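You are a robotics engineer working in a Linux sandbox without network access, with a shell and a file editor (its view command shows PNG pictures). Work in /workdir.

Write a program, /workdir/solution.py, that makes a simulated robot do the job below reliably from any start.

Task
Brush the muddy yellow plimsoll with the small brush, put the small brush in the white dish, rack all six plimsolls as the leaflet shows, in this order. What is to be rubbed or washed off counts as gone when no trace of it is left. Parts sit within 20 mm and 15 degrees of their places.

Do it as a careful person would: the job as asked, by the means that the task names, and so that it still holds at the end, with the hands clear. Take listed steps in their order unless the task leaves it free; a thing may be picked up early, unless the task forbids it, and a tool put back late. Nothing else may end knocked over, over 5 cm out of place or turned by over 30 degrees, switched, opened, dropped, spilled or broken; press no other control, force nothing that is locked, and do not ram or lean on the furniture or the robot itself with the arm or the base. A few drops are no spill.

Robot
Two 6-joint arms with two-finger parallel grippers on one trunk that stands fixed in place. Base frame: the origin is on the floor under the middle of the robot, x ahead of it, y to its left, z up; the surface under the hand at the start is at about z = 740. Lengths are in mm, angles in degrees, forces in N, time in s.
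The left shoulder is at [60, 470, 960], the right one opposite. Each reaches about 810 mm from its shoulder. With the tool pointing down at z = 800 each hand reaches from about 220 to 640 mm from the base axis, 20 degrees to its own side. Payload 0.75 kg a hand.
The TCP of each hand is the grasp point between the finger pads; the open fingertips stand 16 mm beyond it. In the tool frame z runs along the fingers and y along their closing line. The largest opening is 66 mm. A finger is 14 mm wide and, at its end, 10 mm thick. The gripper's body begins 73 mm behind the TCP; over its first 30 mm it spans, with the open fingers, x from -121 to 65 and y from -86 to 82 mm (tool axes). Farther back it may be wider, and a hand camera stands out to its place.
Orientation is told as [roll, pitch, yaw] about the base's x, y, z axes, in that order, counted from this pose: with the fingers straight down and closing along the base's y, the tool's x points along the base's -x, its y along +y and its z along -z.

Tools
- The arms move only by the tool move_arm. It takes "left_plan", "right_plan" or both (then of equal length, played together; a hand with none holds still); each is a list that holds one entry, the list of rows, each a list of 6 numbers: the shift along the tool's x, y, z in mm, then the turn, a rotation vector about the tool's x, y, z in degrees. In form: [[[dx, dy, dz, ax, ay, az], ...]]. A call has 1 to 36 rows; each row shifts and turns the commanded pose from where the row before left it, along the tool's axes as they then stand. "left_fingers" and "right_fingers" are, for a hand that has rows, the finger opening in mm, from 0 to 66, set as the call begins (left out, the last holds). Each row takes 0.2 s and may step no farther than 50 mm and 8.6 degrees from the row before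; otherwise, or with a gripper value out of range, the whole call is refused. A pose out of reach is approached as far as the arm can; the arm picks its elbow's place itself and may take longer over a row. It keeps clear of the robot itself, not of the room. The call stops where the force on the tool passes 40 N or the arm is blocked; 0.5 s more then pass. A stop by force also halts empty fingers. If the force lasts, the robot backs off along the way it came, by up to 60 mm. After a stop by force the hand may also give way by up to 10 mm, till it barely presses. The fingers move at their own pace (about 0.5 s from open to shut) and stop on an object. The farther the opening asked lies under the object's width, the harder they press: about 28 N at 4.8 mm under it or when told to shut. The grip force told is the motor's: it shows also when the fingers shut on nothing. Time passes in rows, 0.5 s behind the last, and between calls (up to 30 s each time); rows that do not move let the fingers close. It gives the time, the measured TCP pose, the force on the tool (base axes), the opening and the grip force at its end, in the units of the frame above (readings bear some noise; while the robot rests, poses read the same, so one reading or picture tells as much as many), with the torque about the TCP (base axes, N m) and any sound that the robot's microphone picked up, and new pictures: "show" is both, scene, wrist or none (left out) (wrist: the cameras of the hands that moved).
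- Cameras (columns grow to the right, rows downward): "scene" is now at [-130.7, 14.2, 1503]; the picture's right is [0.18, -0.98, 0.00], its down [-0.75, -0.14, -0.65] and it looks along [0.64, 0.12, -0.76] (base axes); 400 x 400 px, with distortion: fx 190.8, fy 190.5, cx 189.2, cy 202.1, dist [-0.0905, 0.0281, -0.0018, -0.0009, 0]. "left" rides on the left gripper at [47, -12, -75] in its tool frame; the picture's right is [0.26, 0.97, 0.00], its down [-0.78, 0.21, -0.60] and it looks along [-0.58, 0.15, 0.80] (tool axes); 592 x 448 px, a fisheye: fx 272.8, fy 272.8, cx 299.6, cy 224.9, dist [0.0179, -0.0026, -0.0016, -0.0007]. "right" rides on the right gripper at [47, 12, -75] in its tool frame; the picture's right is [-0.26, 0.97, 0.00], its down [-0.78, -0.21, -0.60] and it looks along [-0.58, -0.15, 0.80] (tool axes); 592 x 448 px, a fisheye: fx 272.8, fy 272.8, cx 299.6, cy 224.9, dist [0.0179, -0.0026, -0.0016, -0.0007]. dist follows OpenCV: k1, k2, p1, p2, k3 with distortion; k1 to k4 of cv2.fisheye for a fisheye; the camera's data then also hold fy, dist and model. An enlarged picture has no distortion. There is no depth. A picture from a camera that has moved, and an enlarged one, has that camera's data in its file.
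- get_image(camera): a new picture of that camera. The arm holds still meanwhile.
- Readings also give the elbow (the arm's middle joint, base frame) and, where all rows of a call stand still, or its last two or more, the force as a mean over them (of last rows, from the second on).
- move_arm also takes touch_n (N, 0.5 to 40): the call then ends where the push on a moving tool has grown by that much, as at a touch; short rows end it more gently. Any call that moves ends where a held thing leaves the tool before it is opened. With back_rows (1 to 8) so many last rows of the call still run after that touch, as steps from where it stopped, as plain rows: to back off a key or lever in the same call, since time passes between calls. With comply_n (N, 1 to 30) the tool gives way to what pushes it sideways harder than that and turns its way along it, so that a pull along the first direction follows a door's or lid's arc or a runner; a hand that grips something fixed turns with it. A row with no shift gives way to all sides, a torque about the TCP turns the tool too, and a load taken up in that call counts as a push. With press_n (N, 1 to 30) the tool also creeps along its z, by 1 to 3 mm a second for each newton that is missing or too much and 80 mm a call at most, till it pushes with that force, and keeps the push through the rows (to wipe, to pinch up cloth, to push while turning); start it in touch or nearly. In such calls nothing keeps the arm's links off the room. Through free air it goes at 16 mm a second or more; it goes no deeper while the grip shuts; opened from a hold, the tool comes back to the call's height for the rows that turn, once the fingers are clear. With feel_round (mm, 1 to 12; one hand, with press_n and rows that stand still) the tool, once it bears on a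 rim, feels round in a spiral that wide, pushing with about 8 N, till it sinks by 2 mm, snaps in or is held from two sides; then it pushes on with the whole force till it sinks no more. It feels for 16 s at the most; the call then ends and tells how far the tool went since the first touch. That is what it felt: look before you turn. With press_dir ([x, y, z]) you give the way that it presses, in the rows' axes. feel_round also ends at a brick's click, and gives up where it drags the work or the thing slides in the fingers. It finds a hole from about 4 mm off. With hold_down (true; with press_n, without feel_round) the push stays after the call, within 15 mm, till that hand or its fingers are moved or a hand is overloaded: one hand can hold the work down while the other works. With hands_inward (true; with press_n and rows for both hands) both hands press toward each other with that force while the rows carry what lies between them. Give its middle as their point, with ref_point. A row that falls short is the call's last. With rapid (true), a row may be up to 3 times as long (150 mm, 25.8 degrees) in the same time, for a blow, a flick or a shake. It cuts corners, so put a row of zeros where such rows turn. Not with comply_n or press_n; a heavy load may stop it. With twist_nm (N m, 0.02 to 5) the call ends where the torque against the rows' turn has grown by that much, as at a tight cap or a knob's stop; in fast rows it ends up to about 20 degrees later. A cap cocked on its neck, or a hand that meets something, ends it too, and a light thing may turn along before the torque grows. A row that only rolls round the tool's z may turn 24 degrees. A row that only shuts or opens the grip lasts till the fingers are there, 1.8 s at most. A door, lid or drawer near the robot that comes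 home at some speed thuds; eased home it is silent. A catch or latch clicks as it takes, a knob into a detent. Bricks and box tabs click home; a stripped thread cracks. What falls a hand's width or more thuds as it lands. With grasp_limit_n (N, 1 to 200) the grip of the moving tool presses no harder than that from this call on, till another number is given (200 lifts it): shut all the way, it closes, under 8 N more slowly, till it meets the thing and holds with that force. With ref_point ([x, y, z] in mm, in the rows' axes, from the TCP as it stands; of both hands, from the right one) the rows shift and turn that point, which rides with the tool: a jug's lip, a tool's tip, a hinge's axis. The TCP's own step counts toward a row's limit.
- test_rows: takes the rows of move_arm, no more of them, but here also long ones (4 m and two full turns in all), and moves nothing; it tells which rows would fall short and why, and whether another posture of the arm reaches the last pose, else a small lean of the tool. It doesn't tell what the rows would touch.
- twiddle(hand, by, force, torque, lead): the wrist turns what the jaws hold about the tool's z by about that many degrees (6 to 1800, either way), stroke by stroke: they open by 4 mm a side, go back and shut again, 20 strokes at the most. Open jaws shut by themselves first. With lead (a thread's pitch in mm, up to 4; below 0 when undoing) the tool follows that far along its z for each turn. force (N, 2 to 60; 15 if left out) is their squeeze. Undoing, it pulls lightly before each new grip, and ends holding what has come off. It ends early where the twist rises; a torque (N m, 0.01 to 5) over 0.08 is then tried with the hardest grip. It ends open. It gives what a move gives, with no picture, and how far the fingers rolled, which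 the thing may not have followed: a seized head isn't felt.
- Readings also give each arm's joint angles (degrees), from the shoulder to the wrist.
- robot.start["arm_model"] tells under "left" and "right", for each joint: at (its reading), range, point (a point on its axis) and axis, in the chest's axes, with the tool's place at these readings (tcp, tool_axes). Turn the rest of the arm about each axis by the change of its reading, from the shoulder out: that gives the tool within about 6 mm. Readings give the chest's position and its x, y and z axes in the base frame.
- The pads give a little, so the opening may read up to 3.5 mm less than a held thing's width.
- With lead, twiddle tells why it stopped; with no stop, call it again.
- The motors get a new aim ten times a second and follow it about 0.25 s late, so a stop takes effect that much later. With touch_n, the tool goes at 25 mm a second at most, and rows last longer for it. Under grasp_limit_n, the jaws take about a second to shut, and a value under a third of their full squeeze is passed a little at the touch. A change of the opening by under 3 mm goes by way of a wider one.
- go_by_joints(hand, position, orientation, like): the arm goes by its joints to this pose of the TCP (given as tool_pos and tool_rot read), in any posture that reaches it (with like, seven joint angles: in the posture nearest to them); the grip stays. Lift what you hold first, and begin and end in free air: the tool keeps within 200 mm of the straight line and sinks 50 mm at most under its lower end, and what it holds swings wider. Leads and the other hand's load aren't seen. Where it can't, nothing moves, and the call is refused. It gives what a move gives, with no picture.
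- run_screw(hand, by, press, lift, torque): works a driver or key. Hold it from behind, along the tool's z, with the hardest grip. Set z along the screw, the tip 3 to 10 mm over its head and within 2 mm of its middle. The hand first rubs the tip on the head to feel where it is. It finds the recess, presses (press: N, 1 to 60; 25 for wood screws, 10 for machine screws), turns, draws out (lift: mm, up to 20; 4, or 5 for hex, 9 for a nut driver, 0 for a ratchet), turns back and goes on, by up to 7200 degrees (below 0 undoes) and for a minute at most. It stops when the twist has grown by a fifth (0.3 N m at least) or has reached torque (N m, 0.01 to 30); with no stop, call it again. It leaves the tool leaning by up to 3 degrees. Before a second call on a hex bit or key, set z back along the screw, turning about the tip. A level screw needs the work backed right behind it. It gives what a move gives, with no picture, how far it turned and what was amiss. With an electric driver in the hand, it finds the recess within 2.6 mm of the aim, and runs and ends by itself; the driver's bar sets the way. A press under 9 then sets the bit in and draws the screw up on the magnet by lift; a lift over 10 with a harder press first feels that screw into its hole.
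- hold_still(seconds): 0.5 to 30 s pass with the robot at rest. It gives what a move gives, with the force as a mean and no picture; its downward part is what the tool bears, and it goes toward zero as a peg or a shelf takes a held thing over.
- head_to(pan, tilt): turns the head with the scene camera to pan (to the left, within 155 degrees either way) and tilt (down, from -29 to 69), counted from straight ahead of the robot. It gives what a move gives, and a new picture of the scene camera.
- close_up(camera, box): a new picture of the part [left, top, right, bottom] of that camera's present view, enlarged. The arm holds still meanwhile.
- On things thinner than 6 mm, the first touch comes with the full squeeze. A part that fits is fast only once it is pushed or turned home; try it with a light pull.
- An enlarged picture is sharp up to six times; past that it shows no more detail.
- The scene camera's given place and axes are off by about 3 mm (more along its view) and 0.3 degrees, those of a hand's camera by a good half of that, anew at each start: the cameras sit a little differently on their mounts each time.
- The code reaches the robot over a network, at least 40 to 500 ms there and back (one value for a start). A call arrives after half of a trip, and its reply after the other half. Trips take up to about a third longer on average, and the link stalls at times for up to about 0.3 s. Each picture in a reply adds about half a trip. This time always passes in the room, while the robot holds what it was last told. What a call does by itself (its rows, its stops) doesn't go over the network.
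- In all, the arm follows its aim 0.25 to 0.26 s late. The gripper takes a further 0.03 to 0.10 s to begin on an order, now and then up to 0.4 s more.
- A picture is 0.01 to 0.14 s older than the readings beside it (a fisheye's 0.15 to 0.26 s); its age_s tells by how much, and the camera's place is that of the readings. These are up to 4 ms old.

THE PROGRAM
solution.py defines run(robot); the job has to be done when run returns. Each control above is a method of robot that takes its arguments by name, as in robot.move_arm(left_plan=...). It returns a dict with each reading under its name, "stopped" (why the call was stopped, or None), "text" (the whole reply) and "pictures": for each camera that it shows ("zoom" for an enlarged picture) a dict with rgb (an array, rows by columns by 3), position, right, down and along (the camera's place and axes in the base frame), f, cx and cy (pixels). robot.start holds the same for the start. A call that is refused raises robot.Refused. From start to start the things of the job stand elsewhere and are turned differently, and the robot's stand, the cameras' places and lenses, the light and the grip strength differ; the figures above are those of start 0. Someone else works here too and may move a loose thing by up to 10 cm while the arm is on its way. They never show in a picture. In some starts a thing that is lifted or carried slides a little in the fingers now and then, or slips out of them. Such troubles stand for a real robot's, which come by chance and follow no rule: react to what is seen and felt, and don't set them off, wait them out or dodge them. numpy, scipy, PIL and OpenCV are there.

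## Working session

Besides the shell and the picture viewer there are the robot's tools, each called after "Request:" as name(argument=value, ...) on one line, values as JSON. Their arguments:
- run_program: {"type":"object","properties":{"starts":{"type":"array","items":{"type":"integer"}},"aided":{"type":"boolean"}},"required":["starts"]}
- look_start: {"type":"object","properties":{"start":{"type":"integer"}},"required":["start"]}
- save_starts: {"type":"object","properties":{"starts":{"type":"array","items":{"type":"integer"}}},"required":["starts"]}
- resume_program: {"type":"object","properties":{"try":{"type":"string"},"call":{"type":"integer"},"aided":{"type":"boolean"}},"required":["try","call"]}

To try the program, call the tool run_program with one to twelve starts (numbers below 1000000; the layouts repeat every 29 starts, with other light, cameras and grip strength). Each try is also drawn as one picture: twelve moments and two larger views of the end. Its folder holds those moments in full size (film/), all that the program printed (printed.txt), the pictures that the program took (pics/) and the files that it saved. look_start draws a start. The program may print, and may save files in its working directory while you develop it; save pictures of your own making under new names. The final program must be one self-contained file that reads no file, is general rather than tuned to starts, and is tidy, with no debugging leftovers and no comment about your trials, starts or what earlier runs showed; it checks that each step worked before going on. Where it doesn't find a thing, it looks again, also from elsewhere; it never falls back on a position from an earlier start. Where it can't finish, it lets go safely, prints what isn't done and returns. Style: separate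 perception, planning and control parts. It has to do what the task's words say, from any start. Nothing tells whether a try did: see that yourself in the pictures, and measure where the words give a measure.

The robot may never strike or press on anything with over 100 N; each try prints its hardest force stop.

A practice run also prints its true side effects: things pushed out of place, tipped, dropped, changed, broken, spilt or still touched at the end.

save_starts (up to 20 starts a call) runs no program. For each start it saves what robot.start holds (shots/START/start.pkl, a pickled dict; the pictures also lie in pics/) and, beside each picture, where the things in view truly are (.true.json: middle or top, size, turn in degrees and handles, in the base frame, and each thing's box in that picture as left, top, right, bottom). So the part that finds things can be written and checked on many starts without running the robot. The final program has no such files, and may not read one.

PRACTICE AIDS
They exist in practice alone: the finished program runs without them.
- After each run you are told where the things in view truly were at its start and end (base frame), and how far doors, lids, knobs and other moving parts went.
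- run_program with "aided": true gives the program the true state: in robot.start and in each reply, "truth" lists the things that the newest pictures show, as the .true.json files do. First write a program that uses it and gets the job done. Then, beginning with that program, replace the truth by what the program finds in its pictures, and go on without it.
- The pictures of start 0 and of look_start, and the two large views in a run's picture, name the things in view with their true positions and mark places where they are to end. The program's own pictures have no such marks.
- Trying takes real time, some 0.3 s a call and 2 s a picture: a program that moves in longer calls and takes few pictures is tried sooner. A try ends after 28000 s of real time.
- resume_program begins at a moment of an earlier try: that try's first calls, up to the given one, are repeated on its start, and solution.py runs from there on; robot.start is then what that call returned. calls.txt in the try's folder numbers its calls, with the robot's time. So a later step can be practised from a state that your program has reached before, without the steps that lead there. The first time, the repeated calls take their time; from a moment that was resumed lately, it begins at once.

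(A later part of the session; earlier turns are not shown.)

View /workdir/dev/m.png

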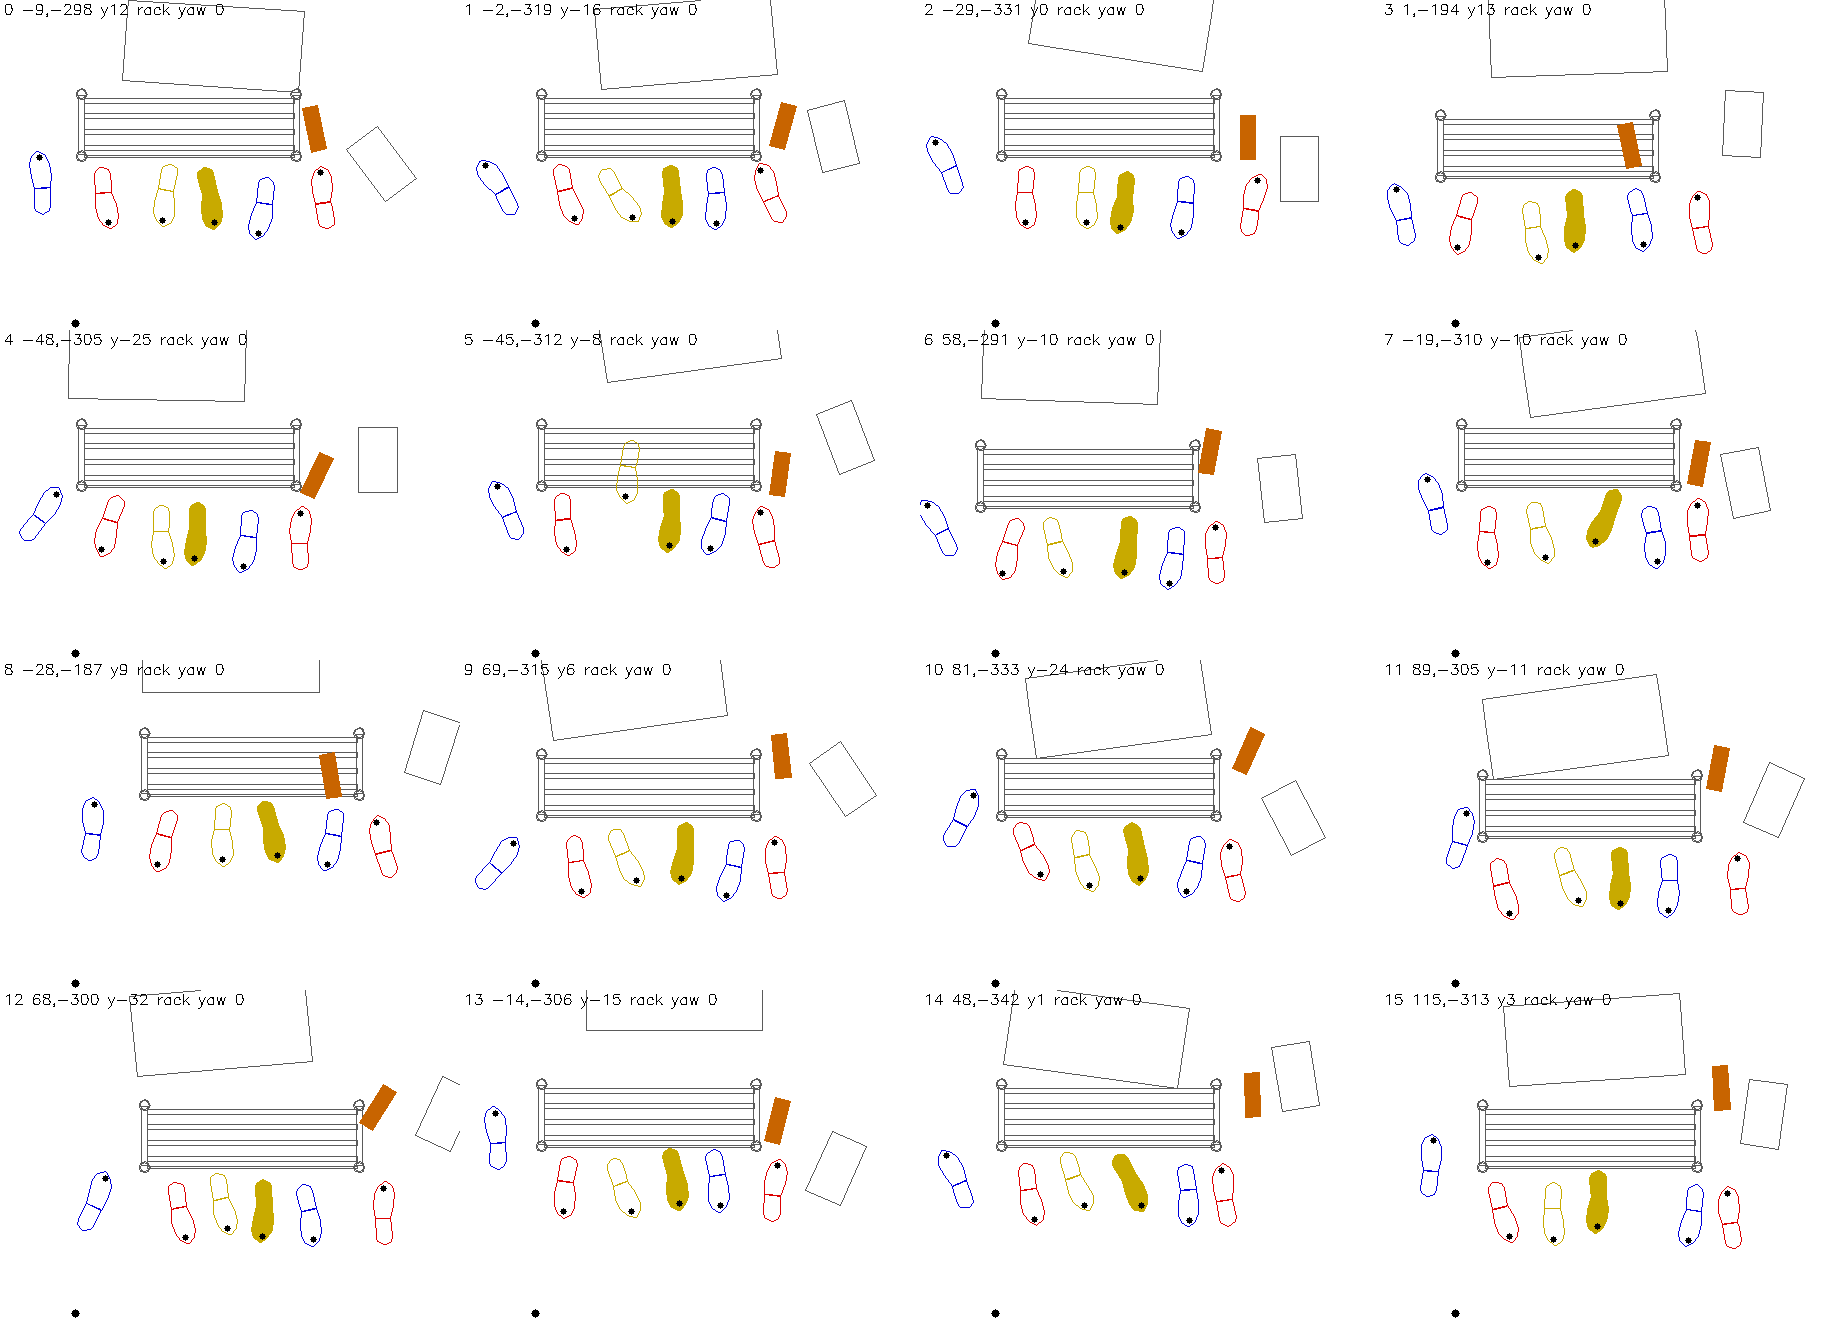

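View /workdir/dev/m2.png

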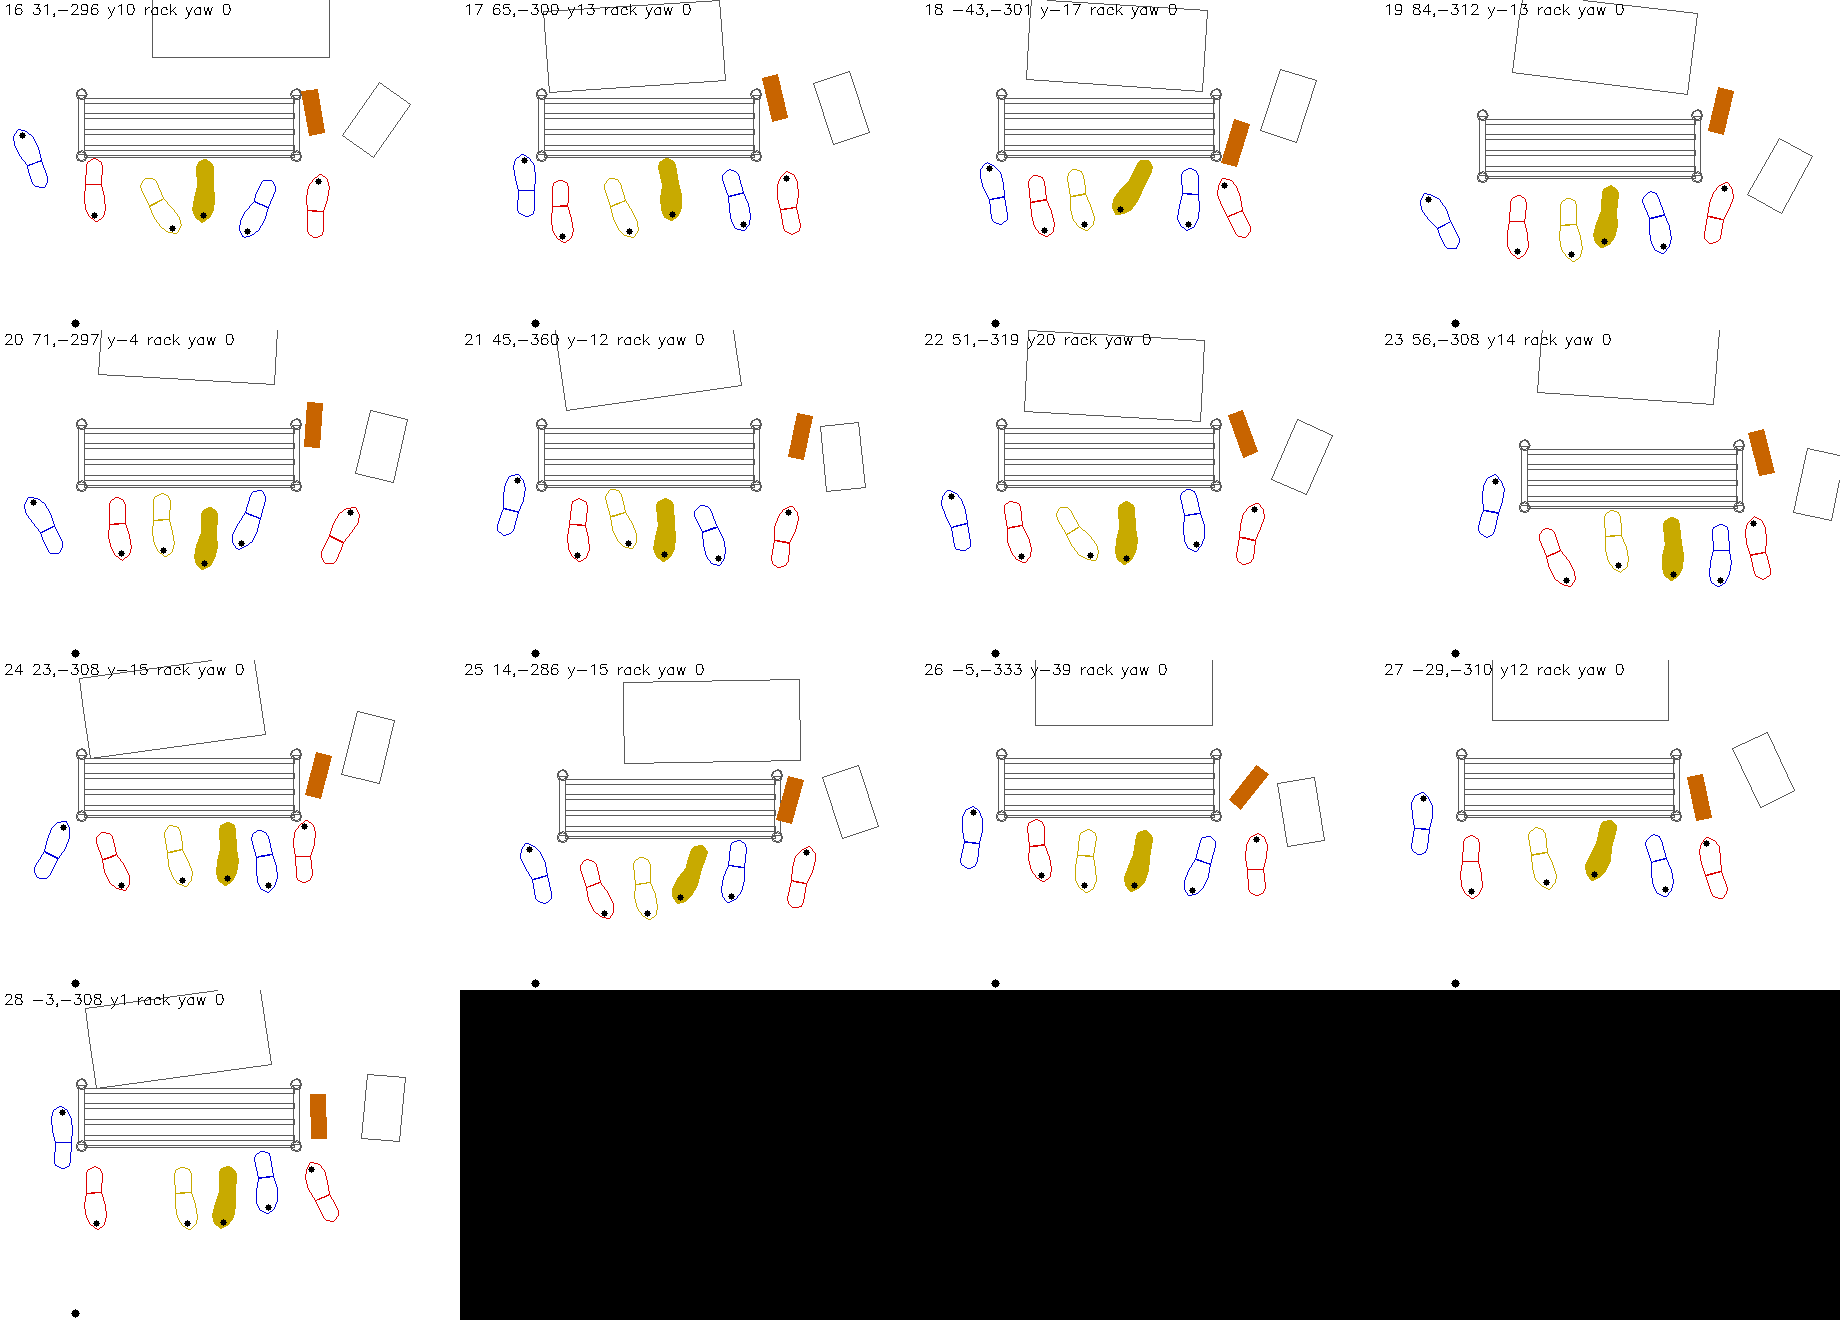

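View /workdir/runs/023_start12/film.png

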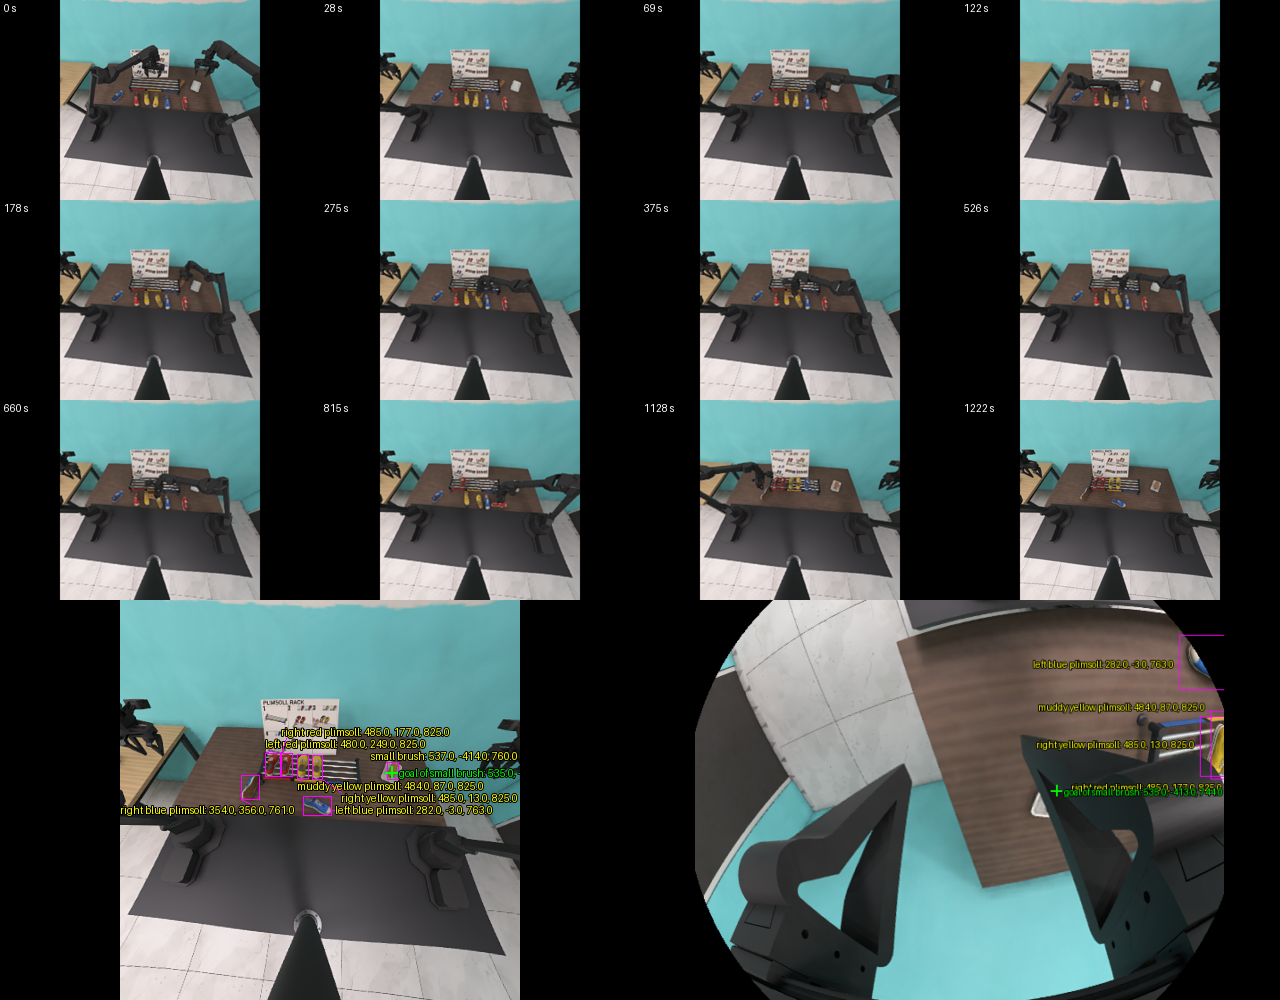

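```bash
cd /workdir; export OMP_NUM_THREADS=1; timeout 500 python dev/t22.py; python dev/slips.py 018 019 020 021 023
```

```text
18 0 r [0.3 9.9 2.2 2.6 2.8 2.1 2.5] [-0.2  0.6  0.8]
18 0 l [0.5 8.5 2.7 3.  3.5 2.3 2.7] [-0.1  0.1  1. ]
21 27 r [ 0.5 10.1  3.1  3.1  4.9  2.5  2.2] [-0.2  0.6  0.8]
21 27 r [ 0.5 13.   1.8  3.1  5.9  1.6  2.6] [0.  0.4 0.9]
21 6 l [  7.2 181.5  26.   18.   90.6  15.6  12.2] [-0.1 -0.2  1. ]
22 101 r [ 6.7 93.3 22.1 45.9 76.9 17.8 34.5] [0.3 0.2 0.9]
22 101 r [ 4.9 81.5 18.2 35.8 65.  13.6 25. ] [0.4 0.2 0.9]
22 101 r [ 4.1 70.6 15.  28.6 54.8 11.7 19.9] [0.4 0.2 0.9]
22 14 r [ 6.2 87.8 22.6 44.1 70.6 17.  30.9] [0.3 0.2 0.9]
22 14 r [ 5.2 74.5 17.  31.9 60.5 14.7 24.5] [0.3 0.2 0.9]
22 43 r [ 6.2 89.4 21.  44.  73.9 16.4 33.1] [0.3 0.2 0.9]
22 43 r [ 5.  75.3 18.3 35.1 59.3 13.5 23.7] [0.3 0.2 0.9]
22 43 r [ 4.2 62.4 14.8 30.  52.1 11.3 21.2] [0.3 0.2 0.9]
22 43 r [ 2.5 48.1  9.  17.6 41.2  8.1 13.8] [0.3 0.2 0.9]
22 72 r [ 6.4 89.6 23.7 43.3 70.8 17.3 31.5] [0.3 0.2 0.9]
23 12 s [ 4.4 80.7 15.2 31.5 61.7 12.7 23.9] [0.5 0.  0.9]
23 12 s [0.5 7.  3.5 7.3 3.2 3.5 6. ] [0.5 0.  0.9]
23 12 r [  4.5 104.1  19.   35.7  70.7  12.7  26.2] [-0.1  0.2  1. ]
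23 12 r [ 3.1 82.1 14.4 26.1 54.  10.  18.5] [-0.1  0.2  1. ]
23 12 r [ 2.5 60.8 10.4 24.6 44.6  7.9 18.2] [-0.4 -0.   0.9]
23 12 r [ 2.3 58.2  9.9 22.9 42.2  8.1 17.2] [-0.4 -0.   0.9]
23 12 r [ 3.2 77.  13.7 23.7 55.8  9.2 17.5] [-0.5 -0.1  0.9]
23 12 r [ 1.6 57.3  8.2 19.5 40.8  5.4 12.2] [-0.5 -0.1  0.9]
23 12 r [ 1.1 11.4  3.7  4.7 10.5  2.8  3.7] [-0.5 -0.1  0.9]
23 12 r [ 1.3 22.5  3.5  6.6 12.8  3.2  4.7] [-0.5 -0.1  0.8]
23 12 r [ 1.1 11.9  3.7  4.8  5.4  3.5  4.5] [-0.6 -0.2  0.8]
23 12 r [ 1.  16.7  3.2  5.1 11.2  2.2  3.7] [-0.5 -0.1  0.9]
23 12 r [ 0.8 21.7  3.4  4.4  8.3  2.5  3.2] [-0.5 -0.1  0.9]
23 12 r [ 1.1 12.9  3.3  4.5  6.1  2.8  4.2] [-0.5 -0.2  0.8]
23 4 s [ 4.6 82.9 15.5 35.  61.7 11.1 26.4] [0.5 0.2 0.8]
23 4 s [ 0.8  5.8  4.4 10.8  3.7  3.9  7.6] [0.5 0.2 0.8]
23 4 l [  6.2 112.9  23.6  45.6  72.3  15.   29.9] [0.4 0.7 0.6]
23 4 l [ 3.4 68.9 13.6 29.8 43.5  8.8 19.7] [0.4 0.7 0.6]
23 4 l [ 0.7 13.3  3.2  3.8  5.1  2.9  3. ] [0.4 0.7 0.6]
23 4 l [ 1.  13.1  3.1  3.7  5.   2.5  2.4] [0.4 0.7 0.6]
23 4 l [ 0.7 14.7  3.2  3.9  5.2  2.6  2.8] [0.4 0.7 0.6]
== 018_start0
  pick 7 call 238 (3 after grip) left lyp grasp x -38 axis [-0.  0. -1.] [0s]: 40.2 -> 39.0 z  899.1  
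  pick 10 call 288 (1 after grip) left rbp grasp x -25 axis [-0.  0. -1.] [4s]: 42.5 -> 0.0 z  836.1  stopped in row 10 (
  pick 11 call 304 (3 after grip) left rbp grasp x -25 axis [-0.  0. -1.] [6s]: 42.2 -> 38.1 z  923.4  
  picks 11
== 019_start0
  picks 0
== 020_start0
  picks 0
== 021_start12
    obs 95 grip [6.1, 2.2, -2.7, 2.7, 0.9, -0.9] brush 
    obs 109 grip [9.0, 2.4, -2.4, 2.8, 0.2, -1.3] brush 
  picks 1
== 021_start27
  pick 7 call 193 (1 after grip) left ryp grasp x -25 axis [ 0.  0. -1.] [0s]: 41.2 -> 39.8 z  839.4  
  picks 10
== 021_start4
  pick 1 call 35 (3 after grip) right brush grasp x 40 axis [-0.  0. -1.] [15s]: 35.1 -> 0.1 z  871.3  stopped in row 8 (r
    obs 28 grip [6.7, 1.7, -3.4, -1.2, -2.9, -0.5] brush 
    obs 37 grip [2.7, 0.2, 0.4, 0.3, -6.4, -0.0] brush 
    obs 46 grip [2.7, 0.1, -0.2, 0.3, -7.1, -0.2] brush 
    obs 60 grip [4.1, -0.0, -8.5, -0.4, -11.7, -0.3] brush 
    obs 72 grip [5.8, -0.1, -7.3, -0.4, -16.6, -0.4] brush 
    obs 83 grip [5.8, 0.1, -6.7, -1.1, -17.3, -0.5] brush 
    obs 93 grip [5.0, -0.2, -7.1, -0.5, -17.5, -0.1] brush 
    obs 104 grip [5.3, 0.1, -6.7, -0.4, -18.3, -0.0] brush 
  picks 3
== 021_start6
    obs 39 grip [1.7, -0.9, 6.1, 2.3, -2.3, 0.8] brush 
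    obs 42 grip [1.6, -0.9, 6.2, 2.4, -1.8, 0.8] brush 
    obs 74 grip [0.8, -0.2, 5.0, 0.8, -6.4, 0.1] brush 
    obs 78 grip [3.3, -0.4, 8.4, 1.3, -12.6, -0.3] brush 
    obs 98 grip [0.4, -1.0, -1.2, 0.1, 7.0, -0.2] brush 
    obs 107 grip [-1.0, -1.2, -1.3, -1.1, 10.6, 0.9] brush 
    obs 122 grip [-4.4, -0.9, -5.3, -1.1, 17.8, -0.1] brush 
  picks 4
== 023_start12
  pick 2 call 55 (2 after grip) right brush grasp x 30 axis [-0.2  0.  -1. ] [11s]: 35.3 -> 0.0 z  819.7  stopped in row 10 (
    obs 60 grip [4.2, -1.8, -5.1, 0.7, -8.3, -0.3] brush 
    NEAR obs69 brush least 0.80 True (270,-176,27 y22 t4) [1.1s]
    obs 79 grip [0.2, -0.6, -6.1, 0.5, -4.9, 0.7] brush 
    NEAR obs95 lrp least 0.80 True (291,-257,71 y0 t3) [1.1s]
  pick 9 call 297 (3 after grip) left ryp grasp x -25 axis [ 0.  0. -1.] [6s]: 42.4 -> 38.1 z  836.5  
    NEAR obs109 ryp least 0.68 True (275,125,63 y93 t1) [1.0s]
  pick 13 call 370 (1 after grip) left rbp grasp x -38 axis [ 0.  0. -1.] [7s]: 40.1 -> 31.3 z  836.0  
    NEAR obs133 rbp least 0.62 True (309,432,41 y-23 t12) [1.2s]
  pick 13 call 374 (5 after grip) left rbp grasp x -38 axis [ 0.  0. -1.] [7s]: 30.8 -> 0.1 z  921.2  stopped in row 15 (
  picks 14
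== 023_start4
  pick 2 call 55 (1 after grip) right brush grasp x 40 axis [-0.  0. -1.] [11s]: 35.3 -> 0.0 z  823.0  stopped in row 10 (
  picks 4
```

```bash
cd /workdir; cat dev/toes.py; python dev/toes.py 023 022_start43
```

```text
import sys,glob,cv2,numpy as np
rows=[]
for d in sorted(sum((glob.glob(f'/workdir/runs/{a}*') for a in sys.argv[1:]),[])):
    im=cv2.imread(d+'/toe.png')
    if im is None: continue
    n=im.shape[1]//464
    muds=[l.split()[1] for l in open(d+'/printed.txt') if l.startswith('MUD')]
    ts=[cv2.resize(im[:,464*i+120:464*(i+1)],None,fx=.5,fy=.5,interpolation=cv2.INTER_AREA) for i in range(n)]
    for t,m in zip(ts,muds): cv2.putText(t,m,(2,228),0,.5,(255,255,255))
    cv2.putText(ts[0],d.split('/')[-1],(2,14),0,.5,(255,255,255))
    for i in range(0,n,9):
        r=ts[i:i+9];r+=[0*r[0]]*(9-len(r));rows.append(np.hstack(r))
cv2.imwrite('/workdir/dev/m.png',np.vstack(rows))
```

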